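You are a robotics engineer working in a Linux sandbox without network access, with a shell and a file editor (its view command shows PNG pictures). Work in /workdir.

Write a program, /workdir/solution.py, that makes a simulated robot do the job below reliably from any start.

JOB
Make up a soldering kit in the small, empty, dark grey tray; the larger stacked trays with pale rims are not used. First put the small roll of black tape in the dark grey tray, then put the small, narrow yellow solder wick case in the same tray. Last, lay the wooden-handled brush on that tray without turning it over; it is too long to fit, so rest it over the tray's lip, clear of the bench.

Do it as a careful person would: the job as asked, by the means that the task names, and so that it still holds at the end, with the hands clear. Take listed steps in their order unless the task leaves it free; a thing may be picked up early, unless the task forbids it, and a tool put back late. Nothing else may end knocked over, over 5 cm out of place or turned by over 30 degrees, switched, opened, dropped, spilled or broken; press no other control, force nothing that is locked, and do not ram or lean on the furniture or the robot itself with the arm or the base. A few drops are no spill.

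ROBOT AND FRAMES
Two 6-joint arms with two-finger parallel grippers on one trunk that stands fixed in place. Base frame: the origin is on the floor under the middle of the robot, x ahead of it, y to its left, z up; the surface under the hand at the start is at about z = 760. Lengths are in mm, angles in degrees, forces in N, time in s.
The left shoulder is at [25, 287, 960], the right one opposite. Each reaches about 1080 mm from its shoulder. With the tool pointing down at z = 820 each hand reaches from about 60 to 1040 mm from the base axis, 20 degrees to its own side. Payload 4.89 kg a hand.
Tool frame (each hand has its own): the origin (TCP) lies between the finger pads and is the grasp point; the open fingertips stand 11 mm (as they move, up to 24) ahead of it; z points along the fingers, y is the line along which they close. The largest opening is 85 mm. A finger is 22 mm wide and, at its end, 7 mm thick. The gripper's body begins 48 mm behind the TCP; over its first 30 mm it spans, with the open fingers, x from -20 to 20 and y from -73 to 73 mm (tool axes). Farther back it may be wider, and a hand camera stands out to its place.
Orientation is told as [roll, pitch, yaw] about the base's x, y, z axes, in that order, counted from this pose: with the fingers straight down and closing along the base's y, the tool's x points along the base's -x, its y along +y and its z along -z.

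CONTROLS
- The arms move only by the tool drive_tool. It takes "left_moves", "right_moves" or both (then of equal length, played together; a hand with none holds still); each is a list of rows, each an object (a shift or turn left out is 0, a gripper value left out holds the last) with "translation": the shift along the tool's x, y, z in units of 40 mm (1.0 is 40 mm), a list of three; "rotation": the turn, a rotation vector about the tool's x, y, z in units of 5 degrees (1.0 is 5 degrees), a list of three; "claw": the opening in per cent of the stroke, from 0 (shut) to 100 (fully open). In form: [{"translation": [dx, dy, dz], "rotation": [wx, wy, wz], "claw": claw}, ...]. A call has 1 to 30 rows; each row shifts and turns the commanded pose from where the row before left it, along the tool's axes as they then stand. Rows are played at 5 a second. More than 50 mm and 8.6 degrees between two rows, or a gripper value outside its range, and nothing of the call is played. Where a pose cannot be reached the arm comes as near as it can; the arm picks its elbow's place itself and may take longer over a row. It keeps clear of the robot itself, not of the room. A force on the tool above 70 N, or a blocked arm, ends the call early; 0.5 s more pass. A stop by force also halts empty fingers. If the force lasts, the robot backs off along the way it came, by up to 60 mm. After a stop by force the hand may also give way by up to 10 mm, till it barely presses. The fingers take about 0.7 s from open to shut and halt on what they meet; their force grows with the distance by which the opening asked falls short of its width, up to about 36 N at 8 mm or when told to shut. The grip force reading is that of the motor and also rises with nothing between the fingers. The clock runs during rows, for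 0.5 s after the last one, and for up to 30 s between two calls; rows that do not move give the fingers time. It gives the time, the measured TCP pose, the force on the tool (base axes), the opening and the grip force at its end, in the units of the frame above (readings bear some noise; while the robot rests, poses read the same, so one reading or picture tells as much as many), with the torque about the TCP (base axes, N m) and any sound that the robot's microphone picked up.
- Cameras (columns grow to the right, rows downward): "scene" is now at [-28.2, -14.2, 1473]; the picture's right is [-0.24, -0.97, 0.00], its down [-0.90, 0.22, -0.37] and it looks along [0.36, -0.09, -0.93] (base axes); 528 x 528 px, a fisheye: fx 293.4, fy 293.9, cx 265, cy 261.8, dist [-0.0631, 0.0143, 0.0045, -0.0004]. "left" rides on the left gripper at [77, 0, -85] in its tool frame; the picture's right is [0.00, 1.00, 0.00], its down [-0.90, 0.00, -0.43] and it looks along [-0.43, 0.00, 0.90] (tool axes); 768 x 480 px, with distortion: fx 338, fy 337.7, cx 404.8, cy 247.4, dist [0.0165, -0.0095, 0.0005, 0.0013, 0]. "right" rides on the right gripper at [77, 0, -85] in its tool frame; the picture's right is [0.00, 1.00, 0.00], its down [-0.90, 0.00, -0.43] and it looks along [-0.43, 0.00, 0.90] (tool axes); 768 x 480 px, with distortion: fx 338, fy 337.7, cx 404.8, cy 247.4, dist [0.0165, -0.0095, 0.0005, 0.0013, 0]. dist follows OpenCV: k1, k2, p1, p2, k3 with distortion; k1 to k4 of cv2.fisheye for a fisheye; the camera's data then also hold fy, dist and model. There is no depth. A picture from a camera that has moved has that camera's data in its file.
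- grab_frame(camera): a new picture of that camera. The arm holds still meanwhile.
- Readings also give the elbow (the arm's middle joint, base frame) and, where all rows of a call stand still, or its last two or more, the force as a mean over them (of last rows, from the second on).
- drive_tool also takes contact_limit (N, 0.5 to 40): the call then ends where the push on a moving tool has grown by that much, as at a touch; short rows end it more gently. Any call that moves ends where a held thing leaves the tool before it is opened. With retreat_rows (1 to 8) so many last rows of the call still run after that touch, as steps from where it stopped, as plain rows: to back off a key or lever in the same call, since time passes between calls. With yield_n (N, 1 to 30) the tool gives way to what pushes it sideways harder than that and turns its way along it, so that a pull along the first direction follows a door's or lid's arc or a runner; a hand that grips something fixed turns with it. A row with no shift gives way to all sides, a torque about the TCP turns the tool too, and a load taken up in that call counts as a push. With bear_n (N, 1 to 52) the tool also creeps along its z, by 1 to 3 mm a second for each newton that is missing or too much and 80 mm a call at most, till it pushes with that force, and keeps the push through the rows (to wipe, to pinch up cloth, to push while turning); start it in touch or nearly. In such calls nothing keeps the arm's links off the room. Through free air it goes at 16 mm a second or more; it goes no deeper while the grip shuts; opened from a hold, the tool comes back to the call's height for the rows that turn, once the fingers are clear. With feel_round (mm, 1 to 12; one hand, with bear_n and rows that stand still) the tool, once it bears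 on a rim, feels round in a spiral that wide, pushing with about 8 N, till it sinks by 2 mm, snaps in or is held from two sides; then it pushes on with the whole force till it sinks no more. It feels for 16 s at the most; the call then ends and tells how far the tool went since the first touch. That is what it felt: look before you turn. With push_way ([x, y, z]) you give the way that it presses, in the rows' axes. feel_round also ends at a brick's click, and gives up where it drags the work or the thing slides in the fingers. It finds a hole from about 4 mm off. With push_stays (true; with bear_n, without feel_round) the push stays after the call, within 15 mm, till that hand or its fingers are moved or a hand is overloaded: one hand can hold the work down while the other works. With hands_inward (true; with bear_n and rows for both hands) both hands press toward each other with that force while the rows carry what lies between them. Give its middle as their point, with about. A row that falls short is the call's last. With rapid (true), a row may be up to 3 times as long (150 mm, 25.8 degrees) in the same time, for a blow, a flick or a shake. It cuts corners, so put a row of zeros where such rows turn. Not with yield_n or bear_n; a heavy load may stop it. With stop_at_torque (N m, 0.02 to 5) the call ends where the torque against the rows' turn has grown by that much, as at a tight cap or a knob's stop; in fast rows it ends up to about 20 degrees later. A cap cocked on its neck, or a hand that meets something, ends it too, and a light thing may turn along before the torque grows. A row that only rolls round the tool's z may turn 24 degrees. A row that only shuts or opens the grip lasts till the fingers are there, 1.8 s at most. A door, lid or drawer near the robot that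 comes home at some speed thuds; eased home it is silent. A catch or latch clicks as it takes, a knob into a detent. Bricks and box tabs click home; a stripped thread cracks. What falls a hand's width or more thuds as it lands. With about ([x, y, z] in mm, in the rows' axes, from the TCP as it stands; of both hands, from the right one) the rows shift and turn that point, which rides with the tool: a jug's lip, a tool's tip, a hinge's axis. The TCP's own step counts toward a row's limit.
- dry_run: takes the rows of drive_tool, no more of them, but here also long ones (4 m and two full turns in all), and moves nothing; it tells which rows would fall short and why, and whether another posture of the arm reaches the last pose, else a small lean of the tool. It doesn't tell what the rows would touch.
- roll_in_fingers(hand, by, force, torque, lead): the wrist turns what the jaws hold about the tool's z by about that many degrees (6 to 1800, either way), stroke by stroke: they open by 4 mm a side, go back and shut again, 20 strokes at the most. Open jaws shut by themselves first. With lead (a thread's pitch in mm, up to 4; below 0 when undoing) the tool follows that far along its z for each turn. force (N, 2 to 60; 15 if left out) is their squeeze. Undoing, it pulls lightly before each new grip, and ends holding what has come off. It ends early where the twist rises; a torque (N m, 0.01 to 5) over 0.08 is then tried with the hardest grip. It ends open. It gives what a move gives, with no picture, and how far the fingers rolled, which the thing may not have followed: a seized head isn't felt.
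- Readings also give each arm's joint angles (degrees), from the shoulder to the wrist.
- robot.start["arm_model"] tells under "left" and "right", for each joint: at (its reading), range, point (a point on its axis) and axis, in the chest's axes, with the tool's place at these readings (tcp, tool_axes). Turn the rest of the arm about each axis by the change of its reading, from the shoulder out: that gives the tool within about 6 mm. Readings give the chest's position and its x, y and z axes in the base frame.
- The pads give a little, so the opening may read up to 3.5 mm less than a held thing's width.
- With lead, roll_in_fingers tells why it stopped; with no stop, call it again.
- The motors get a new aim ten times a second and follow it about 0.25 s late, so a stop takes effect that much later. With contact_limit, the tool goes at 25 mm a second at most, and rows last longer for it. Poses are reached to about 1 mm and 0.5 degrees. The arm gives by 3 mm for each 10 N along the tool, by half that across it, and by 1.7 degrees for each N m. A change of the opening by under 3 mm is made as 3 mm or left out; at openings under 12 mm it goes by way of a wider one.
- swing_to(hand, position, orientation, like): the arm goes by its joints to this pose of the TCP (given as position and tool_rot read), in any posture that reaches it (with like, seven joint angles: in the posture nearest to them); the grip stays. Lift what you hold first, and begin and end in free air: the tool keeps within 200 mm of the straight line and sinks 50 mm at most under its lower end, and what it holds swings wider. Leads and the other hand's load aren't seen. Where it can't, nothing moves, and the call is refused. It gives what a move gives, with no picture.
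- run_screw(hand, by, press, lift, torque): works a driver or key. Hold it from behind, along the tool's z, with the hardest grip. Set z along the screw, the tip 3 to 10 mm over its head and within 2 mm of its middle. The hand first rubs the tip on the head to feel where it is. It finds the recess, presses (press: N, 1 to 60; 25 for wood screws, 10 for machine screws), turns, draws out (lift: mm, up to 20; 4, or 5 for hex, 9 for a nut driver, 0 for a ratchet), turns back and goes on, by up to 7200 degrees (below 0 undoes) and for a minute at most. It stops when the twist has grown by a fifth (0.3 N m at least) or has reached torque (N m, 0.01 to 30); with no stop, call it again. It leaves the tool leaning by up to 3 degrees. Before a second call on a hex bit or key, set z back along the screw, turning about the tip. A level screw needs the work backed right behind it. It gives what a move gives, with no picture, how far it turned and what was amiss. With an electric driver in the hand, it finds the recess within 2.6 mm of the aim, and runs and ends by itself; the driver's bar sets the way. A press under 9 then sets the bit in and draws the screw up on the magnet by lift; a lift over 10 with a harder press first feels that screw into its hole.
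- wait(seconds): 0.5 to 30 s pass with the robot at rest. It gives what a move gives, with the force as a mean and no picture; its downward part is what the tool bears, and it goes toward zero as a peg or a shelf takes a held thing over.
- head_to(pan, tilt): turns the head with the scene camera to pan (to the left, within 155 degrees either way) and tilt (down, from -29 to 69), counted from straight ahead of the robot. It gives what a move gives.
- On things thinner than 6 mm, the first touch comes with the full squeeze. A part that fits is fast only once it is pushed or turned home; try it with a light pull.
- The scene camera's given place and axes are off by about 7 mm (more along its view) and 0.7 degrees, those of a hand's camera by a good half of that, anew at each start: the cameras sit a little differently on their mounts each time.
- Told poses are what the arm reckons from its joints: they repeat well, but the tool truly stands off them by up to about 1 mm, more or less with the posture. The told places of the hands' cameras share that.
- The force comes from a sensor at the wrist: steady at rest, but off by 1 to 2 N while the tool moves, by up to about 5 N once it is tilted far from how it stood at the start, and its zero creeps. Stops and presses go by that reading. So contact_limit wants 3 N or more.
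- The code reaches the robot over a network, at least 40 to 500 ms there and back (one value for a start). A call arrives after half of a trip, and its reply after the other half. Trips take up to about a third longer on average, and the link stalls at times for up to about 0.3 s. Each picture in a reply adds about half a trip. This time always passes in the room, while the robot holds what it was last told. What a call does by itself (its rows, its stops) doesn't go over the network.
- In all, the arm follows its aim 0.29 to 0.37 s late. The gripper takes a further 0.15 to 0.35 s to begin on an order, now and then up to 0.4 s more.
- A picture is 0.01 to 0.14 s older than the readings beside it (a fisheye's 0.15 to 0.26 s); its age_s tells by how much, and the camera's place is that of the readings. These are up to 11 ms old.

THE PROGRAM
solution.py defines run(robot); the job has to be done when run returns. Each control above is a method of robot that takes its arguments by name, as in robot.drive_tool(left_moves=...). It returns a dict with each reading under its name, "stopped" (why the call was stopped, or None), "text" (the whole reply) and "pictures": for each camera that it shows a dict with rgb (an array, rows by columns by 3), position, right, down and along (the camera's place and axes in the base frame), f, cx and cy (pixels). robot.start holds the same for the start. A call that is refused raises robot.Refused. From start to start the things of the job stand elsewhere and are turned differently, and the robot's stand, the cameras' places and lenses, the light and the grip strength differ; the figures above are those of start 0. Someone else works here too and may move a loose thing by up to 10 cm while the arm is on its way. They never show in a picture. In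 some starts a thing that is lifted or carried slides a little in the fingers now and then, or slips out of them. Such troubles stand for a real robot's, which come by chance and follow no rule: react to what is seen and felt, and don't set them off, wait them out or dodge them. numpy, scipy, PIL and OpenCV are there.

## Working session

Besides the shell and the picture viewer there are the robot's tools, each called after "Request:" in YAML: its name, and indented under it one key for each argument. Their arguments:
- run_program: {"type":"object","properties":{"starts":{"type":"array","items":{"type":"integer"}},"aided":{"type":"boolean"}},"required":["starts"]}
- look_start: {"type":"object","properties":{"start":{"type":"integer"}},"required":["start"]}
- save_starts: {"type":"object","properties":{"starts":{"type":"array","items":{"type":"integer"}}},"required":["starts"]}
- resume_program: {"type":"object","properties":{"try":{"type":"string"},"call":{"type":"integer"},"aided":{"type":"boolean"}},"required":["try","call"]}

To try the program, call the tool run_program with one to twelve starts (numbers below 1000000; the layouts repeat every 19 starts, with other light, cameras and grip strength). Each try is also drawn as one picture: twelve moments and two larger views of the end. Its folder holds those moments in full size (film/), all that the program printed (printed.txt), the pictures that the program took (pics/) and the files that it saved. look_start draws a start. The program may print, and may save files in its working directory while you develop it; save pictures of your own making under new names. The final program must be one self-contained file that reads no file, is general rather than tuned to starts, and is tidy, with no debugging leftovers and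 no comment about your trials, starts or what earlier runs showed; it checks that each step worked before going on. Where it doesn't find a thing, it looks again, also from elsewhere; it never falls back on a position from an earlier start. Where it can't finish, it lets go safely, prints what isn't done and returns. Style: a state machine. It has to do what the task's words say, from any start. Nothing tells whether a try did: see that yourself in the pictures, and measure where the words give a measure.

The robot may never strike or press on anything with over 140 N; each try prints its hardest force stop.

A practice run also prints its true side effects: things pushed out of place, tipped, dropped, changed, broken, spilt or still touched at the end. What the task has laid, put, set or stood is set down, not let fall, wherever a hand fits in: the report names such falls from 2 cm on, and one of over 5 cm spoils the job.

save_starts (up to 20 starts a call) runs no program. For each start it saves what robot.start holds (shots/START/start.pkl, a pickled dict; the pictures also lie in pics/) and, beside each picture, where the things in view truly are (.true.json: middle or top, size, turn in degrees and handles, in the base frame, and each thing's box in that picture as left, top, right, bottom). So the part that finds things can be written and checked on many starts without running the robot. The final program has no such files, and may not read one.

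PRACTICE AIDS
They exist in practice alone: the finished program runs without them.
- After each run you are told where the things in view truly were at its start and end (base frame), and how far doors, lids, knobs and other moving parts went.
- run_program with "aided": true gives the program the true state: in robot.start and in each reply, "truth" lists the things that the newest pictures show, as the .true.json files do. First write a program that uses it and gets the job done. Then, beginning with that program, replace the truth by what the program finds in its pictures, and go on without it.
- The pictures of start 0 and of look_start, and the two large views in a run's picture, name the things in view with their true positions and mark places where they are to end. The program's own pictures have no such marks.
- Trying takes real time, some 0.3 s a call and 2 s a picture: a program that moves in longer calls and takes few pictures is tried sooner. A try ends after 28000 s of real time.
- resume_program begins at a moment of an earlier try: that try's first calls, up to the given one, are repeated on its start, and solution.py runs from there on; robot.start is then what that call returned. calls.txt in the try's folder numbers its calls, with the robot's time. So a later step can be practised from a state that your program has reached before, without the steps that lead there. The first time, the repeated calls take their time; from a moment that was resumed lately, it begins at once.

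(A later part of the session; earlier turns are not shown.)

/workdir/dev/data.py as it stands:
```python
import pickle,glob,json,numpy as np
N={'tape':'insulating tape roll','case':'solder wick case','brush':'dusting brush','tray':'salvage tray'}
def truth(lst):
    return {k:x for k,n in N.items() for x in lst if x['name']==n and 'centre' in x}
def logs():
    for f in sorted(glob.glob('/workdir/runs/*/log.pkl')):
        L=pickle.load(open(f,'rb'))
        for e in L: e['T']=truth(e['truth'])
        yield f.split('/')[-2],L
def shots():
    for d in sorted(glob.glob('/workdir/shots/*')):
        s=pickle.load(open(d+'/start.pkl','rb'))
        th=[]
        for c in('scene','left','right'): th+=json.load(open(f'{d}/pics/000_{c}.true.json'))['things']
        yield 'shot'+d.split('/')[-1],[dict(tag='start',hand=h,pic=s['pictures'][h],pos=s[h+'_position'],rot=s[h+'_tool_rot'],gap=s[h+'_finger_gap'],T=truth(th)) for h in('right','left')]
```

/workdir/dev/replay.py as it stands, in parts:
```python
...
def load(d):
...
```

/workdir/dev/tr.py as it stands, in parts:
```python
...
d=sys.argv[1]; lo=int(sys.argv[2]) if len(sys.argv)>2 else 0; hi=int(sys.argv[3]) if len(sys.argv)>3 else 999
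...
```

Request:
run_program:
  starts: [20001,21022,22043,23064,24085,25106,26127,27148,28169,29190,30211,31232]
  aided: false

```text
start 20001: the program ran to its end; ended at 187 s after 83 calls; force stops 0; side effects: none; picture: runs/031_start20001/film.png
truly, at the start (base frame, mm): insulating tape roll middle [445.0, -289.0, 768.0], turned 54.0 degrees; salvage tray top [474.0, -8.0, 764.0], turned -39.0 degrees; solder wick case middle [467.0, -420.0, 764.0], turned -5.0 degrees; dusting brush middle [409.0, 251.0, 766.0], turned -68.0 degrees; salvage tray middle [474.0, -8.0, 768.0], turned -39.0 degrees; flux carton middle [676.0, 185.0, 782.0], turned 82.0 degrees; glue carton middle [685.0, 293.0, 781.0], turned 85.0 degrees; gel pen middle [807.0, 201.0, 815.0], turned 84.0 degrees; ballpoint pen middle [819.0, 207.0, 827.0], turned 89.0 degrees; foam-lined tray middle [753.0, -496.0, 778.0], turned 94.0 degrees; foam-lined tray middle [730.0, -498.0, 766.0], turned 97.0 degrees; pen cup middle [801.0, 214.0, 790.0], turned 90.0 degrees; multimeter dial middle [715.0, 475.0, 926.0], turned to 0.0 degrees (shut 0.0, open 180.0); multimeter middle [711.0, 476.0, 908.0], turned 89.0 degrees; red test lead middle [834.0, 316.0, 821.0]; black test lead middle [792.0, 389.0, 832.0]
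truly, at the end (base frame, mm): insulating tape roll middle [446.0, -5.0, 772.0], turned 138.0 degrees; salvage tray top [474.0, -8.0, 764.0], turned -39.0 degrees; solder wick case middle [465.0, -517.0, 764.0], turned -11.0 degrees; dusting brush middle [409.0, 251.0, 766.0], turned -68.0 degrees; salvage tray middle [474.0, -8.0, 768.0], turned -39.0 degrees; video cord middle [400.0, -717.0, 850.0]; mini computer middle [510.0, -632.0, 779.0], turned 90.0 degrees; monitor middle [485.0, -840.0, 974.0], turned 90.0 degrees
truly, parts that move: multimeter dial turns from 0 (shut) to 180 (open) degrees: 0 at the start, 0 to 0 on the way, 0 at the end
the solder wick case is not seen where it was; looking again
the solder wick case was not reached: the hand met something; looking again
the solder wick case was not reached: the hand met something; looking again
the solder wick case was not reached: the hand met something; looking again
the solder wick case was not reached: the hand met something; looking again
the solder wick case was not reached: the hand met something; looking again
the solder wick case was not reached: the hand met something; looking again
the solder wick case was not reached: the hand met something; looking again
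the tape: in place
the solder wick case: NOT DONE
the brush: NOT DONE
stopped early: the solder wick case could not be put in its place

start 21022: the program ran to its end; ended at 204 s after 91 calls; force stops 0; side effects: none; picture: runs/031_start21022/film.png
truly, at the start (base frame, mm): insulating tape roll middle [556.0, -188.0, 768.0], turned 121.0 degrees; salvage tray top [416.0, -80.0, 764.0], turned 101.0 degrees; solder wick case middle [633.0, -62.0, 764.0], turned -17.0 degrees; dusting brush middle [518.0, 275.0, 766.0], turned 49.0 degrees; salvage tray middle [416.0, -80.0, 768.0], turned 101.0 degrees; rosin lid middle [663.0, -122.0, 803.0], turned 90.0 degrees; rosin pot middle [663.0, -122.0, 779.0], turned 90.0 degrees; coin buzzer middle [678.0, -137.0, 762.0], turned 90.0 degrees; flux carton middle [676.0, 185.0, 782.0], turned 82.0 degrees; glue carton middle [685.0, 293.0, 781.0], turned 85.0 degrees; multimeter dial middle [715.0, 475.0, 926.0], turned to 0.0 degrees (shut 0.0, open 180.0); gel pen middle [807.0, 201.0, 815.0], turned 84.0 degrees; ballpoint pen middle [819.0, 207.0, 827.0], turned 89.0 degrees; multimeter middle [711.0, 476.0, 908.0], turned 89.0 degrees; pen cup middle [801.0, 214.0, 790.0], turned 90.0 degrees; black test lead middle [792.0, 389.0, 832.0]
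truly, at the end (base frame, mm): insulating tape roll middle [396.0, -58.0, 772.0], turned 151.0 degrees; salvage tray top [416.0, -80.0, 764.0], turned 101.0 degrees; solder wick case middle [406.0, -111.0, 768.0], turned -79.0 degrees; dusting brush middle [438.0, -74.0, 781.0], turned -80.0 degrees; salvage tray middle [416.0, -80.0, 768.0], turned 101.0 degrees; video cord middle [400.0, -717.0, 850.0]; mini computer middle [510.0, -632.0, 779.0], turned 90.0 degrees; monitor middle [485.0, -840.0, 974.0], turned 90.0 degrees
truly, parts that move: multimeter dial turns from 0 (shut) to 180 (open) degrees: 0 at the start, 0 to 0 on the way, 0 at the end; parts box lid turns from 0 (shut) to 175 (open) degrees: -0 at the start, -0 to -0 on the way, -0 at the end
the brush slipped out of the fingers; looking again
the tape: in place
the solder wick case: in place
the brush: in place

start 22043: the program ran to its end; ended at 162 s after 74 calls; force stops 0; side effects: none; picture: runs/031_start22043/film.png
truly, at the start (base frame, mm): insulating tape roll middle [461.0, -475.0, 768.0], turned -64.0 degrees; salvage tray top [528.0, -91.0, 764.0], turned 65.0 degrees; solder wick case middle [460.0, -315.0, 764.0], turned -114.0 degrees; dusting brush middle [458.0, 85.0, 766.0], turned 143.0 degrees; salvage tray middle [528.0, -91.0, 768.0], turned 65.0 degrees; rosin lid middle [663.0, -122.0, 803.0], turned 90.0 degrees; rosin pot middle [663.0, -122.0, 779.0], turned 90.0 degrees; flux carton middle [676.0, 185.0, 782.0], turned 82.0 degrees; coin buzzer middle [678.0, -137.0, 762.0], turned 90.0 degrees; gel pen middle [807.0, 201.0, 815.0], turned 84.0 degrees; ballpoint pen middle [819.0, 207.0, 827.0], turned 89.0 degrees; mini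 computer middle [510.0, -632.0, 779.0], turned 90.0 degrees; pen cup middle [801.0, 214.0, 790.0], turned 90.0 degrees; glue carton middle [685.0, 293.0, 781.0], turned 85.0 degrees; video cord middle [400.0, -717.0, 850.0]; pull tab middle [895.0, -65.0, 760.0], turned 90.0 degrees
truly, at the end (base frame, mm): insulating tape roll middle [525.0, -62.0, 772.0], turned -42.0 degrees; salvage tray top [528.0, -91.0, 764.0], turned 65.0 degrees; solder wick case middle [501.0, -109.0, 768.0], turned 65.0 degrees; dusting brush middle [549.0, -100.0, 781.0], turned -116.0 degrees; salvage tray middle [528.0, -91.0, 768.0], turned 65.0 degrees; video cord middle [400.0, -717.0, 850.0]; mini computer middle [510.0, -632.0, 779.0], turned 90.0 degrees; monitor middle [485.0, -840.0, 974.0], turned 90.0 degrees
truly, parts that move: multimeter dial turns from 0 (shut) to 180 (open) degrees: 0 at the start, 0 to 0 on the way, 0 at the end
the tape: in place
the solder wick case: in place
the brush: in place

start 23064: the program ran to its end; ended at 180 s after 84 calls; force stops 0; side effects: none; picture: runs/031_start23064/film.png
truly, at the start (base frame, mm): insulating tape roll middle [520.0, -221.0, 768.0], turned -85.0 degrees; salvage tray top [518.0, -81.0, 764.0], turned 173.0 degrees; solder wick case middle [366.0, -258.0, 764.0], turned -110.0 degrees; dusting brush middle [438.0, 164.0, 766.0], turned 28.0 degrees; salvage tray middle [518.0, -81.0, 768.0], turned 173.0 degrees; flux carton middle [626.0, 135.0, 782.0], turned 82.0 degrees; glue carton middle [635.0, 243.0, 781.0], turned 85.0 degrees; gel pen middle [757.0, 151.0, 815.0], turned 84.0 degrees; foam-lined tray middle [703.0, -546.0, 778.0], turned 94.0 degrees; foam-lined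 tray middle [680.0, -548.0, 766.0], turned 97.0 degrees; ballpoint pen middle [769.0, 157.0, 827.0], turned 89.0 degrees; pen cup middle [751.0, 164.0, 790.0], turned 90.0 degrees; rosin lid middle [613.0, -172.0, 803.0], turned 90.0 degrees; red test lead middle [784.0, 266.0, 821.0]; rosin pot middle [613.0, -172.0, 779.0], turned 90.0 degrees; coin buzzer middle [628.0, -187.0, 762.0], turned 90.0 degrees
truly, at the end (base frame, mm): insulating tape roll middle [492.0, -93.0, 772.0], turned -158.0 degrees; salvage tray top [518.0, -81.0, 764.0], turned 173.0 degrees; solder wick case middle [546.0, -100.0, 768.0], turned -8.0 degrees; dusting brush middle [521.0, -59.0, 781.0], turned -7.0 degrees; salvage tray middle [518.0, -81.0, 768.0], turned 173.0 degrees; video cord middle [350.0, -767.0, 850.0]; mini computer middle [460.0, -682.0, 779.0], turned 90.0 degrees; multimeter dial middle [665.0, 425.0, 926.0], turned to 0.0 degrees (shut 0.0, open 180.0); multimeter middle [661.0, 426.0, 908.0], turned 89.0 degrees; monitor middle [435.0, -890.0, 974.0], turned 90.0 degrees
truly, parts that move: multimeter dial turns from 0 (shut) to 180 (open) degrees: 0 at the start, 0 to 0 on the way, 0 at the end; parts box lid turns from 0 (shut) to 175 (open) degrees: -0 at the start, -0 to -0 on the way, -0 at the end
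the brush is not seen where it was; looking again
the tape: in place
the solder wick case: in place
the brush: in place

start 24085: the program ran to its end; ended at 186 s after 84 calls; force stops 0; side effects: none; picture: runs/031_start24085/film.png
truly, at the start (base frame, mm): insulating tape roll middle [507.0, -356.0, 768.0], turned -140.0 degrees; salvage tray top [585.0, -127.0, 764.0], turned 168.0 degrees; solder wick case middle [495.0, -268.0, 764.0], turned 88.0 degrees; dusting brush middle [506.0, 164.0, 766.0], turned 38.0 degrees; salvage tray middle [585.0, -127.0, 768.0], turned 168.0 degrees; flux carton middle [726.0, 185.0, 782.0], turned 82.0 degrees; gel pen middle [857.0, 201.0, 815.0], turned 84.0 degrees; ballpoint pen middle [869.0, 207.0, 827.0], turned 89.0 degrees; glue carton middle [735.0, 293.0, 781.0], turned 85.0 degrees; pen cup middle [851.0, 214.0, 790.0], turned 90.0 degrees; rosin lid middle [713.0, -122.0, 803.0], turned 90.0 degrees; rosin pot middle [713.0, -122.0, 779.0], turned 90.0 degrees; red test lead middle [884.0, 316.0, 821.0]; mini computer middle [560.0, -632.0, 779.0], turned 90.0 degrees; coin buzzer middle [728.0, -137.0, 762.0], turned 90.0 degrees; black test lead middle [842.0, 390.0, 832.0]
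truly, at the end (base frame, mm): insulating tape roll middle [558.0, -138.0, 772.0], turned 152.0 degrees; salvage tray top [585.0, -127.0, 764.0], turned 168.0 degrees; solder wick case middle [611.0, -149.0, 768.0], turned 168.0 degrees; dusting brush middle [588.0, -105.0, 781.0], turned -11.0 degrees; salvage tray middle [585.0, -127.0, 768.0], turned 168.0 degrees; video cord middle [450.0, -717.0, 850.0]
truly, parts that move: multimeter dial turns from 0 (shut) to 180 (open) degrees: 0 at the start, 0 to 0 on the way, 0 at the end
the solder wick case is not seen where it was; looking again
the tape: in place
the solder wick case: in place
the brush: in place

start 25106: the program ran to its end; ended at 203 s after 90 calls; force stops 0; side effects: none; picture: runs/031_start25106/film.png
truly, at the start (base frame, mm): insulating tape roll middle [495.0, -497.0, 768.0], turned -32.0 degrees; salvage tray top [546.0, -289.0, 764.0], turned 140.0 degrees; solder wick case middle [612.0, -112.0, 764.0], turned 87.0 degrees; dusting brush middle [576.0, 380.0, 766.0], turned 115.0 degrees; salvage tray middle [546.0, -289.0, 768.0], turned 140.0 degrees; flux carton middle [676.0, 135.0, 782.0], turned 82.0 degrees; mini computer middle [510.0, -682.0, 779.0], turned 90.0 degrees; gel pen middle [807.0, 151.0, 815.0], turned 84.0 degrees; ballpoint pen middle [819.0, 157.0, 827.0], turned 89.0 degrees; glue carton middle [685.0, 243.0, 781.0], turned 85.0 degrees; pen cup middle [801.0, 164.0, 790.0], turned 90.0 degrees; video cord middle [400.0, -767.0, 850.0]; rosin lid middle [663.0, -172.0, 803.0], turned 90.0 degrees; red test lead middle [834.0, 266.0, 821.0]; foam-lined tray middle [730.0, -548.0, 766.0], turned 97.0 degrees; multimeter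 dial middle [715.0, 426.0, 926.0], turned to 0.0 degrees (shut 0.0, open 180.0)
truly, at the end (base frame, mm): insulating tape roll middle [515.0, -285.0, 772.0], turned 62.0 degrees; salvage tray top [546.0, -289.0, 764.0], turned 140.0 degrees; solder wick case middle [558.0, -319.0, 768.0], turned 141.0 degrees; dusting brush middle [558.0, -272.0, 781.0], turned -39.0 degrees; salvage tray middle [546.0, -289.0, 768.0], turned 140.0 degrees; video cord middle [400.0, -767.0, 850.0]; mini computer middle [510.0, -682.0, 779.0], turned 90.0 degrees
truly, parts that move: multimeter dial turns from 0 (shut) to 180 (open) degrees: 0 at the start, 0 to 0 on the way, 0 at the end; parts box lid turns from 0 (shut) to 175 (open) degrees: -0 at the start, -0 to -0 on the way, -0 at the end
the solder wick case is not seen where it was; looking again
the solder wick case was not reached: the hand met something; looking again
the tape: in place
the solder wick case: in place
the brush: in place

start 26127: the program ran to its end; ended at 248 s after 101 calls; force stops 0; side effects: none; picture: runs/031_start26127/film.png
truly, at the start (base frame, mm): insulating tape roll middle [397.0, -403.0, 768.0], turned 64.0 degrees; salvage tray top [430.0, -30.0, 764.0], turned -174.0 degrees; solder wick case middle [514.0, -250.0, 764.0], turned 19.0 degrees; dusting brush middle [465.0, 204.0, 766.0], turned 49.0 degrees; salvage tray middle [430.0, -30.0, 768.0], turned -174.0 degrees; gel pen middle [757.0, 251.0, 815.0], turned 84.0 degrees; ballpoint pen middle [769.0, 257.0, 827.0], turned 89.0 degrees; flux carton middle [626.0, 235.0, 782.0], turned 82.0 degrees; rosin lid middle [613.0, -72.0, 803.0], turned 90.0 degrees; foam-lined tray middle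 [703.0, -446.0, 778.0], turned 94.0 degrees; foam-lined tray middle [680.0, -448.0, 766.0], turned 97.0 degrees; pen cup middle [751.0, 264.0, 790.0], turned 90.0 degrees; steel pick middle [884.0, 43.0, 820.0], turned 88.0 degrees; pocket screwdriver middle [912.0, 109.0, 841.0], turned 90.0 degrees; spudger middle [907.0, 68.0, 832.0], turned 69.0 degrees; rosin pot middle [613.0, -72.0, 779.0], turned 90.0 degrees
truly, at the end (base frame, mm): insulating tape roll middle [453.0, -12.0, 772.0], turned 24.0 degrees; salvage tray top [430.0, -30.0, 764.0], turned -174.0 degrees; solder wick case middle [402.0, -17.0, 768.0], turned 5.0 degrees; dusting brush middle [431.0, -53.0, 781.0], turned 5.0 degrees; salvage tray middle [430.0, -30.0, 768.0], turned -174.0 degrees; video cord middle [350.0, -667.0, 850.0]; monitor middle [435.0, -790.0, 974.0], turned 90.0 degrees; mini computer middle [460.0, -582.0, 779.0], turned 90.0 degrees; multimeter dial middle [665.0, 526.0, 926.0], turned to 0.0 degrees (shut 0.0, open 180.0); multimeter middle [661.0, 526.0, 908.0], turned 89.0 degrees
truly, parts that move: multimeter dial turns from 0 (shut) to 180 (open) degrees: 0 at the start, 0 to 0 on the way, 0 at the end; parts box lid turns from 0 (shut) to 175 (open) degrees: -0 at the start, -0 to -0 on the way, -0 at the end
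the brush slipped out of the fingers; looking again
the brush slipped out of the fingers; looking again
the tape: in place
the solder wick case: in place
the brush: in place

start 27148: the program ran to its end; ended at 204 s after 100 calls; force stops 0; side effects: none; picture: runs/031_start27148/film.png
truly, at the start (base frame, mm): insulating tape roll middle [586.0, -379.0, 768.0], turned 160.0 degrees; salvage tray top [445.0, 111.0, 764.0], turned -155.0 degrees; solder wick case middle [410.0, -277.0, 764.0], turned 139.0 degrees; dusting brush middle [393.0, 447.0, 766.0], turned 98.0 degrees; salvage tray middle [445.0, 111.0, 768.0], turned -155.0 degrees; multimeter dial middle [715.0, 525.0, 926.0], turned to 0.0 degrees (shut 0.0, open 180.0); multimeter middle [711.0, 526.0, 908.0], turned 89.0 degrees; black test lead middle [792.0, 439.0, 832.0]; glue carton middle [685.0, 343.0, 781.0], turned 85.0 degrees; red test lead middle [834.0, 366.0, 821.0]; ballpoint pen middle [819.0, 257.0, 827.0], turned 89.0 degrees; gel pen middle [807.0, 251.0, 815.0], turned 84.0 degrees; soldering tip cleaner middle [759.0, 450.0, 788.0], turned 72.0 degrees; flux carton middle [676.0, 235.0, 782.0], turned 82.0 degrees; parts cabinet middle [713.0, 556.0, 827.0], turned 89.0 degrees; pen cup middle [801.0, 264.0, 790.0], turned 90.0 degrees
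truly, at the end (base frame, mm): insulating tape roll middle [461.0, 135.0, 772.0], turned 117.0 degrees; salvage tray top [445.0, 111.0, 764.0], turned -155.0 degrees; solder wick case middle [413.0, 115.0, 768.0], turned -155.0 degrees; dusting brush middle [455.0, 90.0, 781.0], turned 24.0 degrees; salvage tray middle [445.0, 111.0, 768.0], turned -155.0 degrees; video cord middle [400.0, -667.0, 850.0]; monitor middle [485.0, -790.0, 974.0], turned 90.0 degrees; mini computer middle [510.0, -582.0, 779.0], turned 90.0 degrees
truly, parts that move: multimeter dial turns from 0 (shut) to 180 (open) degrees: 0 at the start, 0 to 0 on the way, 0 at the end; parts box lid turns from 0 (shut) to 175 (open) degrees: -0 at the start, -0 to -0 on the way, -0 at the end
the solder wick case is not seen where it was; looking again
the brush slipped out of the fingers; looking again
the tape: in place
the solder wick case: in place
the brush: in place

start 28169: the program ran to its end; ended at 174 s after 88 calls; force stops 0; side effects: none; picture: runs/031_start28169/film.png
truly, at the start (base frame, mm): insulating tape roll middle [605.0, -237.0, 768.0], turned 112.0 degrees; salvage tray top [485.0, -172.0, 764.0], turned 39.0 degrees; solder wick case middle [618.0, -143.0, 764.0], turned 98.0 degrees; dusting brush middle [397.0, 112.0, 766.0], turned -96.0 degrees; salvage tray middle [485.0, -172.0, 768.0], turned 39.0 degrees; flux carton middle [676.0, 135.0, 782.0], turned 82.0 degrees; gel pen middle [807.0, 151.0, 815.0], turned 84.0 degrees; rosin lid middle [663.0, -172.0, 803.0], turned 90.0 degrees; ballpoint pen middle [819.0, 157.0, 827.0], turned 89.0 degrees; rosin pot middle [663.0, -172.0, 779.0], turned 90.0 degrees; pen cup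 middle [801.0, 164.0, 790.0], turned 90.0 degrees; glue carton middle [685.0, 243.0, 781.0], turned 85.0 degrees; coin buzzer middle [678.0, -187.0, 762.0], turned 90.0 degrees; red test lead middle [834.0, 266.0, 821.0]; marker cap middle [945.0, -45.0, 879.0], turned 90.0 degrees; pocket screwdriver middle [966.0, 75.0, 843.0], turned 90.0 degrees
truly, at the end (base frame, mm): insulating tape roll middle [495.0, -144.0, 772.0], turned 82.0 degrees; salvage tray top [486.0, -172.0, 764.0], turned 39.0 degrees; solder wick case middle [453.0, -176.0, 768.0], turned -142.0 degrees; dusting brush middle [498.0, -193.0, 781.0], turned -141.0 degrees; salvage tray middle [486.0, -172.0, 768.0], turned 39.0 degrees; video cord middle [400.0, -767.0, 850.0]; mini computer middle [510.0, -682.0, 779.0], turned 90.0 degrees
truly, parts that move: multimeter dial turns from 0 (shut) to 180 (open) degrees: 0 at the start, 0 to 0 on the way, 0 at the end; parts box lid turns from 0 (shut) to 175 (open) degrees: -0 at the start, -0 to -0 on the way, -0 at the end
the tape: in place
the solder wick case: in place
the brush: in place

start 29190: the program ran to its end; ended at 211 s after 93 calls; force stops 0; side effects: none; picture: runs/031_start29190/film.png
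truly, at the start (base frame, mm): insulating tape roll middle [525.0, -298.0, 768.0], turned -112.0 degrees; salvage tray top [450.0, -123.0, 764.0], turned -154.0 degrees; solder wick case middle [556.0, -194.0, 764.0], turned -87.0 degrees; dusting brush middle [513.0, 44.0, 766.0], turned 55.0 degrees; salvage tray middle [450.0, -123.0, 768.0], turned -154.0 degrees; rosin lid middle [613.0, -122.0, 803.0], turned 90.0 degrees; flux carton middle [626.0, 185.0, 782.0], turned 82.0 degrees; rosin pot middle [613.0, -122.0, 779.0], turned 90.0 degrees; mini computer middle [460.0, -632.0, 779.0], turned 90.0 degrees; coin buzzer middle [628.0, -137.0, 762.0], turned 90.0 degrees; gel pen middle [757.0, 201.0, 815.0], turned 84.0 degrees; ballpoint pen middle [769.0, 207.0, 827.0], turned 89.0 degrees; foam-lined tray middle [680.0, -498.0, 766.0], turned 97.0 degrees; foam-lined tray middle [703.0, -496.0, 778.0], turned 94.0 degrees; pen cup middle [751.0, 214.0, 790.0], turned 90.0 degrees; marker cap middle [895.0, 5.0, 879.0], turned 90.0 degrees
truly, at the end (base frame, mm): insulating tape roll middle [465.0, -98.0, 772.0], turned -146.0 degrees; salvage tray top [450.0, -123.0, 764.0], turned -154.0 degrees; solder wick case middle [418.0, -105.0, 768.0], turned 24.0 degrees; dusting brush middle [460.0, -142.0, 781.0], turned 26.0 degrees; salvage tray middle [450.0, -123.0, 768.0], turned -154.0 degrees; video cord middle [350.0, -717.0, 850.0]; mini computer middle [460.0, -632.0, 779.0], turned 90.0 degrees; monitor middle [435.0, -840.0, 974.0], turned 90.0 degrees; multimeter dial middle [665.0, 476.0, 926.0], turned to 0.0 degrees (shut 0.0, open 180.0); multimeter middle [661.0, 476.0, 908.0], turned 89.0 degrees
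truly, parts that move: multimeter dial turns from 0 (shut) to 180 (open) degrees: 0 at the start, 0 to 0 on the way, 0 at the end; parts box lid turns from 0 (shut) to 175 (open) degrees: -0 at the start, -0 to -0 on the way, -0 at the end
the solder wick case slipped out of the fingers; looking again
the solder wick case was not reached: the hand met something; looking again
the brush slipped out of the fingers; looking again
the tape: in place
the solder wick case: in place
the brush: in place

start 30211: the program ran to its end; ended at 167 s after 75 calls; force stops 0; side effects: none; picture: runs/031_start30211/film.png
truly, at the start (base frame, mm): insulating tape roll middle [417.0, -286.0, 768.0], turned -167.0 degrees; salvage tray top [395.0, -18.0, 764.0], turned -6.0 degrees; solder wick case middle [374.0, -162.0, 764.0], turned 111.0 degrees; dusting brush middle [461.0, 189.0, 766.0], turned -152.0 degrees; salvage tray middle [395.0, -18.0, 768.0], turned -6.0 degrees; flux carton middle [626.0, 235.0, 782.0], turned 82.0 degrees; rosin lid middle [613.0, -72.0, 803.0], turned 90.0 degrees; gel pen middle [757.0, 251.0, 815.0], turned 84.0 degrees; ballpoint pen middle [769.0, 257.0, 827.0], turned 89.0 degrees; rosin pot middle [613.0, -72.0, 779.0], turned 90.0 degrees; pen cup middle [751.0, 264.0, 790.0], turned 90.0 degrees; coin buzzer middle [628.0, -87.0, 762.0], turned 90.0 degrees; glue carton middle [635.0, 343.0, 781.0], turned 85.0 degrees; steel pick middle [884.0, 43.0, 820.0], turned 88.0 degrees; pocket screwdriver middle [913.0, 108.0, 841.0], turned 90.0 degrees; marker pen middle [895.0, 55.0, 814.0], turned 90.0 degrees
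truly, at the end (base frame, mm): insulating tape roll middle [367.0, -30.0, 772.0], turned 132.0 degrees; salvage tray top [395.0, -18.0, 764.0], turned -6.0 degrees; solder wick case middle [424.0, -37.0, 768.0], turned 174.0 degrees; dusting brush middle [397.0, 6.0, 781.0], turned 174.0 degrees; salvage tray middle [395.0, -18.0, 768.0], turned -6.0 degrees; video cord middle [350.0, -667.0, 850.0]; monitor middle [435.0, -790.0, 974.0], turned 90.0 degrees; mini computer middle [460.0, -582.0, 779.0], turned 90.0 degrees; multimeter dial middle [665.0, 525.0, 926.0], turned to 0.0 degrees (shut 0.0, open 180.0); multimeter middle [661.0, 526.0, 908.0], turned 89.0 degrees
truly, parts that move: multimeter dial turns from 0 (shut) to 180 (open) degrees: 0 at the start, 0 to 0 on the way, 0 at the end
the tape: in place
the solder wick case: in place
the brush: in place

start 31232: the program ran to its end; ended at 168 s after 75 calls; force stops 0; side effects: none; picture: runs/031_start31232/film.png
truly, at the start (base frame, mm): insulating tape roll middle [446.0, -308.0, 768.0], turned -69.0 degrees; salvage tray top [525.0, -10.0, 764.0], turned 160.0 degrees; solder wick case middle [517.0, -183.0, 764.0], turned -55.0 degrees; dusting brush middle [555.0, 416.0, 766.0], turned -174.0 degrees; salvage tray middle [525.0, -10.0, 768.0], turned 160.0 degrees; flux carton middle [726.0, 235.0, 782.0], turned 82.0 degrees; foam-lined tray middle [803.0, -446.0, 778.0], turned 94.0 degrees; foam-lined tray middle [780.0, -448.0, 766.0], turned 97.0 degrees; glue carton middle [735.0, 343.0, 781.0], turned 85.0 degrees; gel pen middle [857.0, 251.0, 815.0], turned 84.0 degrees; ballpoint pen middle [869.0, 257.0, 827.0], turned 89.0 degrees; pen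 cup middle [851.0, 264.0, 790.0], turned 90.0 degrees; multimeter dial middle [765.0, 525.0, 926.0], turned to 0.0 degrees (shut 0.0, open 180.0); mini computer middle [560.0, -582.0, 779.0], turned 90.0 degrees; multimeter middle [761.0, 526.0, 908.0], turned 89.0 degrees; red test lead middle [884.0, 366.0, 821.0]
truly, at the end (base frame, mm): insulating tape roll middle [496.0, -15.0, 772.0], turned 6.0 degrees; salvage tray top [525.0, -10.0, 764.0], turned 160.0 degrees; solder wick case middle [548.0, -35.0, 768.0], turned -20.0 degrees; dusting brush middle [533.0, 11.0, 781.0], turned 160.0 degrees; salvage tray middle [525.0, -10.0, 768.0], turned 160.0 degrees; video cord middle [450.0, -667.0, 850.0]; monitor middle [535.0, -790.0, 974.0], turned 90.0 degrees; mini computer middle [560.0, -582.0, 779.0], turned 90.0 degrees
truly, parts that move: multimeter dial turns from 0 (shut) to 180 (open) degrees: 0 at the start, 0 to 0 on the way, 0 at the end
the tape: in place
the solder wick case: in place
the brush: in place
```

View /workdir/runs/031_start20001/film.png

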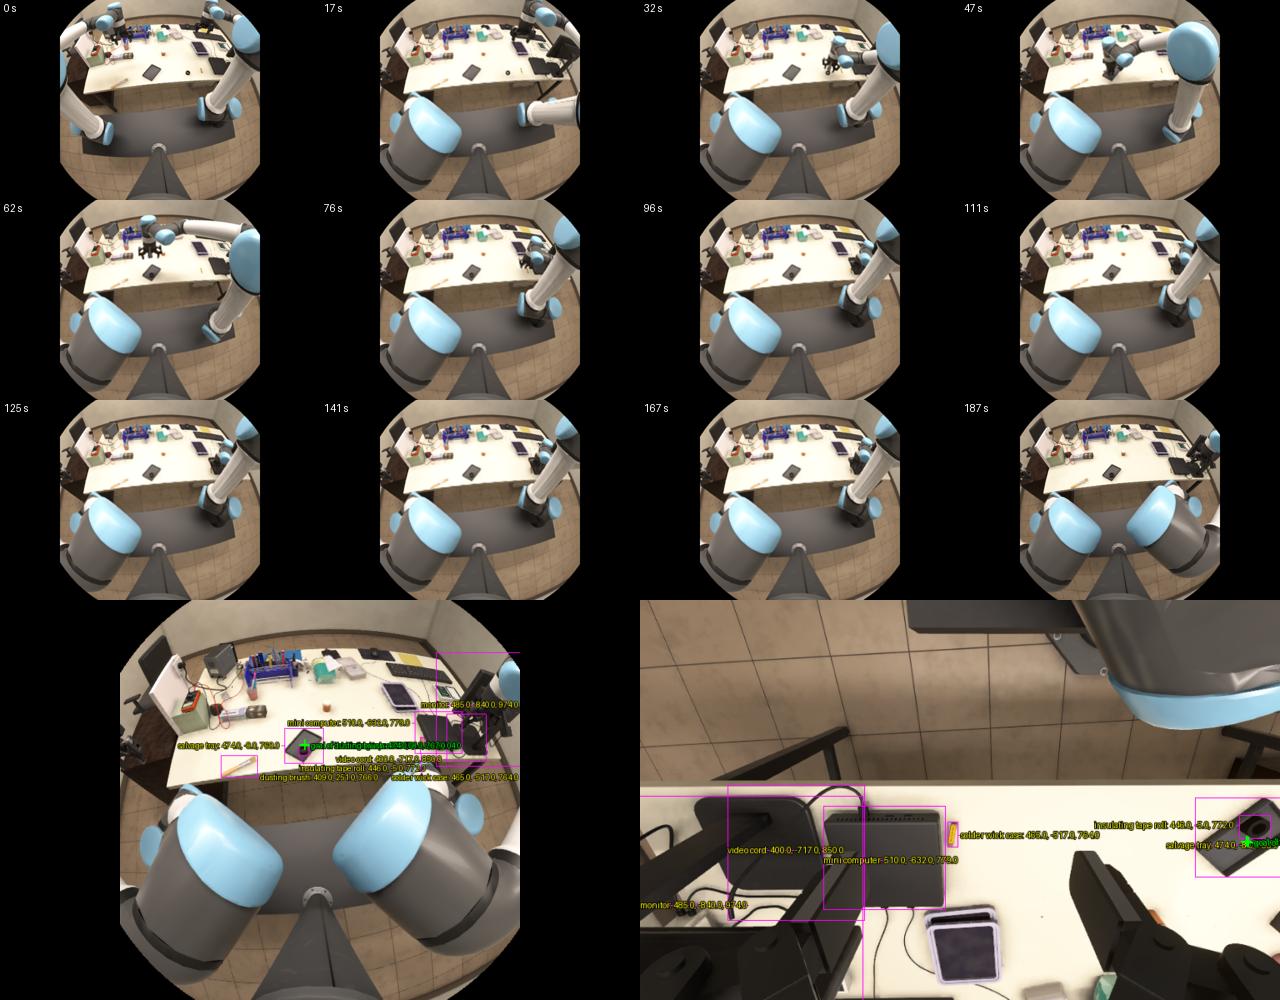

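```bash
cd /workdir/runs/031_start20001; ls . film pics | head -80; cat calls.txt | cut -c1-260
```

```text
.:
calls.txt
film
film.png
pics
printed.txt
solution.py

film:
00_0s.png
01_17s.png
02_32s.png
03_47s.png
04_62s.png
05_76s.png
06_96s.png
07_111s.png
08_125s.png
09_141s.png
10_167s.png
11_187s.png

pics:
000_left.json
000_left.png
000_right.json
000_right.png
000_scene.json
000_scene.png
002_left.json
002_left.png
005_right.json
005_right.png
009_right.json
009_right.png
012_right.json
012_right.png
017_right.json
017_right.png
026_right.json
026_right.png
031_right.json
031_right.png
037_right.json
037_right.png
039_right.json
039_right.png
045_right.json
045_right.png
048_right.json
048_right.png
051_right.json
051_right.png
053_right.json
053_right.png
062_right.json
062_right.png
069_right.json
069_right.png
077_right.json
077_right.png
085_right.json
085_right.png
092_right.json
092_right.png
099_right.json
099_right.png
1 4.3 s drive_tool
2 4.4 s grab_frame
3 6.8 s drive_tool
4 6.9 s grab_frame
5 17.0 s drive_tool
6 20.0 s drive_tool
7 20.1 s grab_frame
8 23.7 s drive_tool
9 23.8 s grab_frame
10 25.7 s drive_tool
11 32.5 s drive_tool
12 33.6 s drive_tool
13 33.7 s grab_frame
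14 35.1 s drive_tool
15 36.6 s drive_tool
16 39.8 s drive_tool
17 41.5 s drive_tool
18 43.0 s drive_tool
19 46.6 s drive_tool
20 46.7 s grab_frame
21 48.1 s drive_tool
22 49.8 s drive_tool
23 54.5 s drive_tool
24 54.6 s grab_frame
25 56.0 s drive_tool
26 57.6 s drive_tool
27 59.3 s drive_tool
28 61.8 s drive_tool
29 61.9 s grab_frame
30 66.7 s drive_tool
31 66.8 s grab_frame
32 69.0 s drive_tool
33 75.8 s drive_tool
34 77.1 s drive_tool
35 77.2 s grab_frame
36 79.2 s drive_tool
37 80.5 s drive_tool
38 80.6 s grab_frame
39 82.8 s drive_tool
40 82.9 s grab_frame
41 86.1 s drive_tool
42 86.2 s grab_frame
43 89.2 s drive_tool
44 95.9 s drive_tool
45 97.3 s drive_tool
46 99.3 s drive_tool
47 101.3 s drive_tool
48 101.5 s grab_frame
49 103.8 s drive_tool
50 110.5 s drive_tool
51 111.9 s drive_tool
52 113.8 s drive_tool
53 115.8 s drive_tool
54 115.9 s grab_frame
55 118.2 s drive_tool
56 124.9 s drive_tool
57 126.1 s drive_tool
58 127.8 s drive_tool
59 129.7 s drive_tool
60 129.8 s grab_frame
61 132.7 s drive_tool
62 139.5 s drive_tool
63 140.6 s drive_tool
64 142.3 s drive_tool
65 144.2 s drive_tool
66 144.3 s grab_frame
67 146.7 s drive_tool
68 153.4 s drive_tool
69 154.5 s drive_tool
70 156.3 s drive_tool
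71 158.2 s drive_tool
72 158.3 s grab_frame
73 160.6 s drive_tool
74 167.3 s drive_tool
75 168.5 s drive_tool
76 170.2 s drive_tool
77 172.2 s drive_tool
78 172.3 s grab_frame
79 174.6 s drive_tool
80 181.6 s drive_tool
81 182.8 s drive_tool
82 184.5 s drive_tool
83 187.1 s drive_tool
```

```bash
cd /workdir/runs/031_start20001/pics; python3 -c "
from PIL import Image
ims=[Image.open(f'{n}_right.png') for n in ['051','053','062','099']]
W=Image.new('RGB',(1536,960))
for i,im in enumerate(ims): W.paste(im,((i%2)*768,(i//2)*480))
W.save('/workdir/dev/z.png')
"; for n in 051 053 062 069 077 085 092 099; do cat ${n}_right.json | python3 -c "import json,sys; d=json.load(sys.stdin); print(d['position'], d['right'])"; done; cat /workdir/dev/tail.py; cat /workdir/dev/tr.py
```

```text
[322.6, -420.9, 1106.4] [-0.0056, 1.0, 0.006]
[387.1, -504.9, 1025.6] [0.1894, 0.9819, -0.005]
[387.6, -502.4, 1026.4] [0.2007, 0.9796, 0.0023]
[387.6, -502.7, 1025.6] [0.1877, 0.9823, 0.0006]
[388.6, -501.7, 1025.9] [0.2069, 0.9783, -0.0014]
[387.2, -503.4, 1025.9] [0.1894, 0.9819, 0.0065]
[387.5, -502.2, 1025.6] [0.1899, 0.9818, -0.0037]
[387.8, -502.0, 1026.1] [0.1973, 0.9803, -0.0012]


# ---- development wrapper
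import pickle as _pickle, time as _time, traceback as _tb
_NAMES = {'insulating tape roll': 'tape', 'solder wick case': 'case', 'dusting brush': 'brush', 'salvage tray': 'tray'}


class _Logged:
    def __init__(self, robot):
        self.robot, self.start, self.Refused, self.log, self.state = robot, robot.start, robot.Refused, [], ''

    def __getattr__(self, name):
        def call(**kw):
            reply = getattr(self.robot, name)(**kw)
            self.log.append((name, kw, reply, self.state))
            return reply
        return call


def run(robot):
    logged = _Logged(robot)
    job = Job(logged)
    trace = open('trace.txt', 'w')
    for state in State:
        name = state.name.lower()
        if hasattr(job, name):
            def traced(method=getattr(job, name), name=name):
                logged.state = name
                t0 = _time.process_time()
                result = method()
                h, s = job.hand, job.spots.get(job.thing)
                print(len(logged.log), name, '->', result.name, job.thing.name[4:9], h.side[0], h.position, h.spot.yaw, 'gap', h.gap,
                      s and ('spot', s.xy.round(1).tolist(), round(float(s.yaw)), round(float(s.level)), round(float(s.match), 2), round(float(s.seen), 2)),
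                      job.in_hand and h.load and ('held', job.in_hand.xy.round(1)[0].item()), 'cal', h.camera.checked,
                      'cpu %.1f' % (_time.process_time() - t0), file=trace, flush=True)
                return result
            setattr(job, name, traced)
    try:
        job.run()
    finally:
        _pickle.dump((dict(robot.start), logged.log), open('replies.pkl', 'wb'))
import sys,pickle,re,numpy as np
from data import truth
from kit import turn,wrap
d=sys.argv[1]; lo=int(sys.argv[2]) if len(sys.argv)>2 else 0; hi=int(sys.argv[3]) if len(sys.argv)>3 else 999
start,log=pickle.load(open(f'/workdir/runs/{d}/replies.pkl','rb'))
prev=0; known={}
for line in open(f'/workdir/runs/{d}/trace.txt'):
    n=int(line.split()[0]); extra=[]
    for name,kw,rep,state in log[prev:n]:
        if name=='grab_frame':
            T=truth(rep.get('truth',[]))
            for k,t in T.items():
                key=(tuple(t['centre']),t['yaw'],t['tilt'])
                if known.get(k)!=key:
                    known[k]=key; tr=T.get('tray')
                    loc=turn(np.subtract(t['centre'][:2],tr['centre'][:2]),-tr['yaw']).round().astype(int).tolist() if tr else ''
                    extra.append(f"{k} {[int(c) for c in t['centre']]} y{t['yaw']:.0f} t{t['tilt']} L{loc}")
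        elif rep['stopped']:
            h='left' if 'left_moves' in kw else 'right'
            extra.append(f"STOP z{rep[h+'_position'][2]:.0f} F{np.round(rep[h+'_wrist_force']).astype(int).tolist()}")
    prev=n
    if lo<=n<=hi and 'search -> SEARCH' not in line:
        l=re.sub(r" cal (True|False) cpu .*\n","",line); l=re.sub(r"(?<=\d\d)\.\d?\b","",l); l=re.sub(r"\s+"," ",l).replace("'spot', ","").replace(' None','')
        print(l,'||',' ; '.join(extra))
```

View /workdir/dev/z.png

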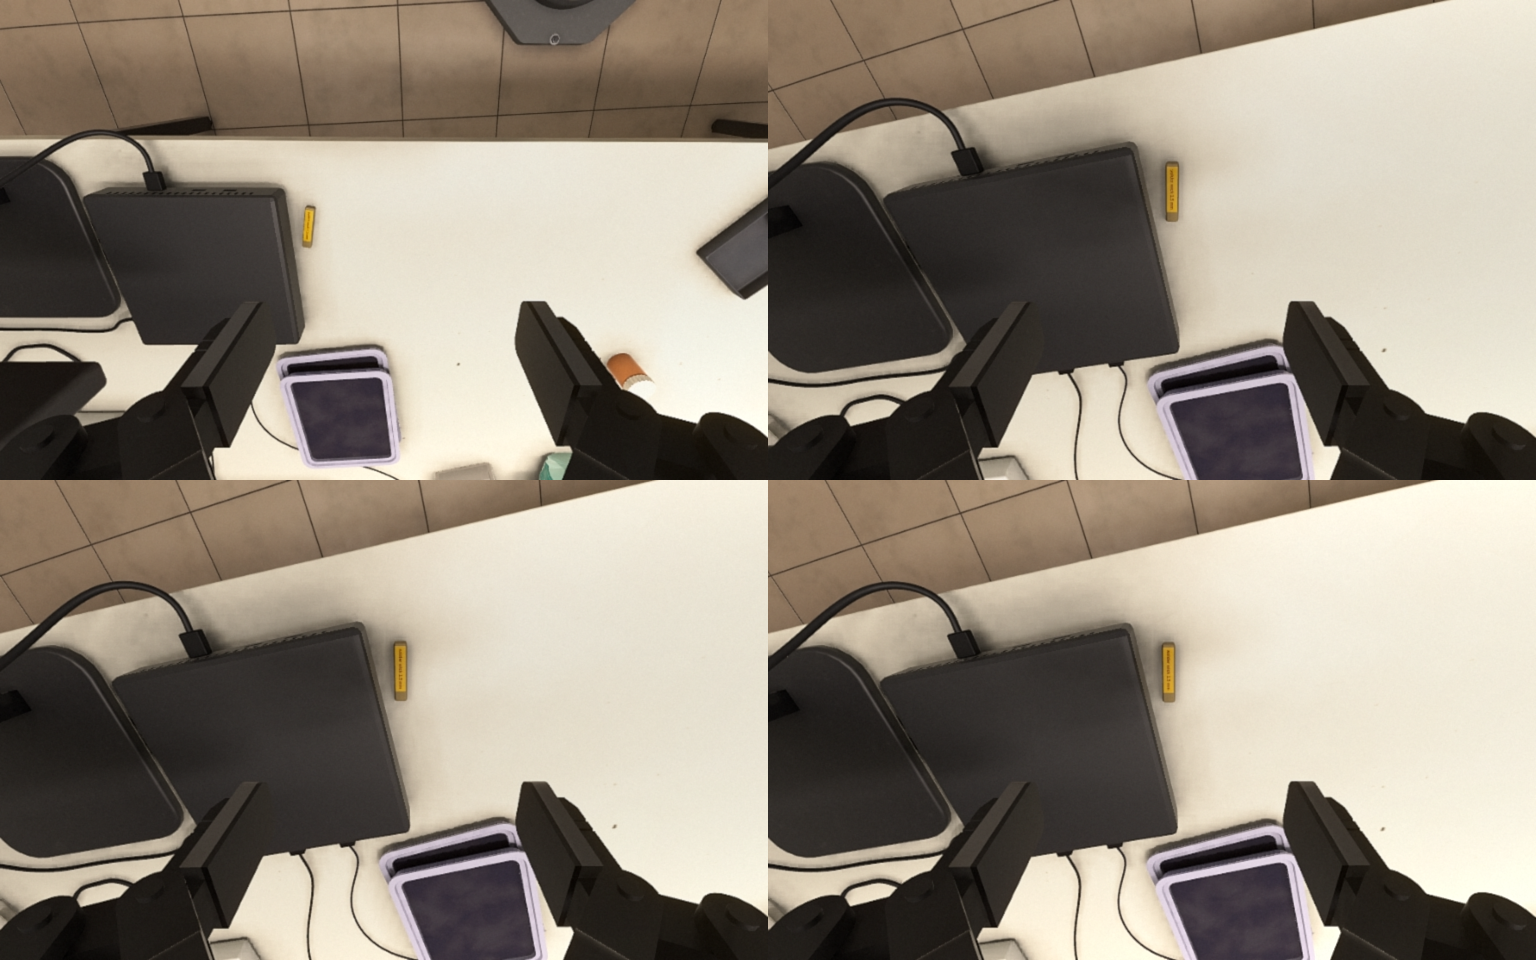

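```bash
cd /workdir/dev; cp kit.py kit_v14.py; cat res.py; echo ------; cat lip.py; echo -----; cat data.py; echo ----; cat judge.py; echo; cat mont.py
```

```text
# ---- development only: go on from a moment at which the tape has fallen under the right hand
_run = run
_survey = Job.survey
def _resumed_survey(self):
    xy = self.hands['right'].spot.xy
    state = _survey(self)
    self.tries[TAPE] = 1
    self.spots[TAPE] = Spot(xy, 0.0)
    self.spots[TRAY] = self.spots[TRAY] or Spot(xy, 0.0)
    return state
Job.survey = _resumed_survey
class _Started:
    def __init__(self, robot):
        self.robot = robot
        self.start = dict(robot.wait(seconds=0.5))
        self.start['pictures'] = {s: robot.grab_frame(camera=s)['pictures'][s] for s in ('left', 'right')}
    def __getattr__(self, name):
        return getattr(self.robot, name)
def run(robot):
    _run(_Started(robot))
------


# ---- development: the first set-down of the tape aims at the lip
_slot = Job.slot
def _bad_slot(self, thing):
    if thing is TAPE and self.tries[TAPE] <= 1 and self.hand.load:
        return Spot(np.array([25.0, 43.0]), 90.0)
    return _slot(self, thing)
Job.slot = _bad_slot
-----
import pickle,glob,json,numpy as np
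N={'tape':'insulating tape roll','case':'solder wick case','brush':'dusting brush','tray':'salvage tray'}
def truth(lst):
    return {k:x for k,n in N.items() for x in lst if x['name']==n and 'centre' in x}
def logs():
    for f in sorted(glob.glob('/workdir/runs/*/log.pkl')):
        L=pickle.load(open(f,'rb'))
        for e in L: e['T']=truth(e['truth'])
        yield f.split('/')[-2],L
def shots():
    for d in sorted(glob.glob('/workdir/shots/*')):
        s=pickle.load(open(d+'/start.pkl','rb'))
        th=[]
        for c in('scene','left','right'): th+=json.load(open(f'{d}/pics/000_{c}.true.json'))['things']
        yield 'shot'+d.split('/')[-1],[dict(tag='start',hand=h,pic=s['pictures'][h],pos=s[h+'_position'],rot=s[h+'_tool_rot'],gap=s[h+'_finger_gap'],T=truth(th)) for h in('right','left')]
----
import sys,glob,pickle,numpy as np
from data import truth
from kit import turn,wrap
for d in sorted(glob.glob(f'/workdir/runs/{sys.argv[1]}_*'),key=lambda d:int(d.split('start')[1])):
    start,log=pickle.load(open(d+'/replies.pkl','rb'))
    T={}
    for name,kw,rep,state in log: T.update(truth(rep.get('truth',[])))
    tr=T['tray']; out=[]
    for k in('tape','case','brush'):
        t=T[k]; out.append(f"{k} {turn(np.subtract(t['centre'][:2],tr['centre'][:2]),-tr['yaw']).round().astype(int).tolist()} z{t['centre'][2]:.0f} y{wrap(t['yaw']-tr['yaw'],180):.0f} t{t['tilt']}")
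    print(d.split('/')[-1],len(log),' | '.join(out))

import sys,glob,os
from PIL import Image,ImageDraw
def mont(files,out,cols=3,scale=.66):
    w,h=int(768*scale),int(480*scale)
    W=Image.new('RGB',(w*cols,h*((len(files)+cols-1)//cols)))
    for i,f in enumerate(files):
        im=Image.open(f).convert('RGB').resize((w,h),Image.LANCZOS)
        ImageDraw.Draw(im).text((4,4),'/'.join(f.split('/')[-3::2]),fill=(255,0,0))
        W.paste(im,(w*(i%cols),h*(i//cols)))
    W.save(out)
if __name__=='__main__':
    d=sys.argv[1]
    fs=[glob.glob(f'{d}/pics/{int(n):03d}_*.png')[0] for n in sys.argv[2:]] or sorted(glob.glob(d+'/pics/*.png'))[3:]
    mont(fs,'/workdir/dev/z.png',cols=3 if len(fs)<19 else 4,scale=.66 if len(fs)<19 else .5)
```

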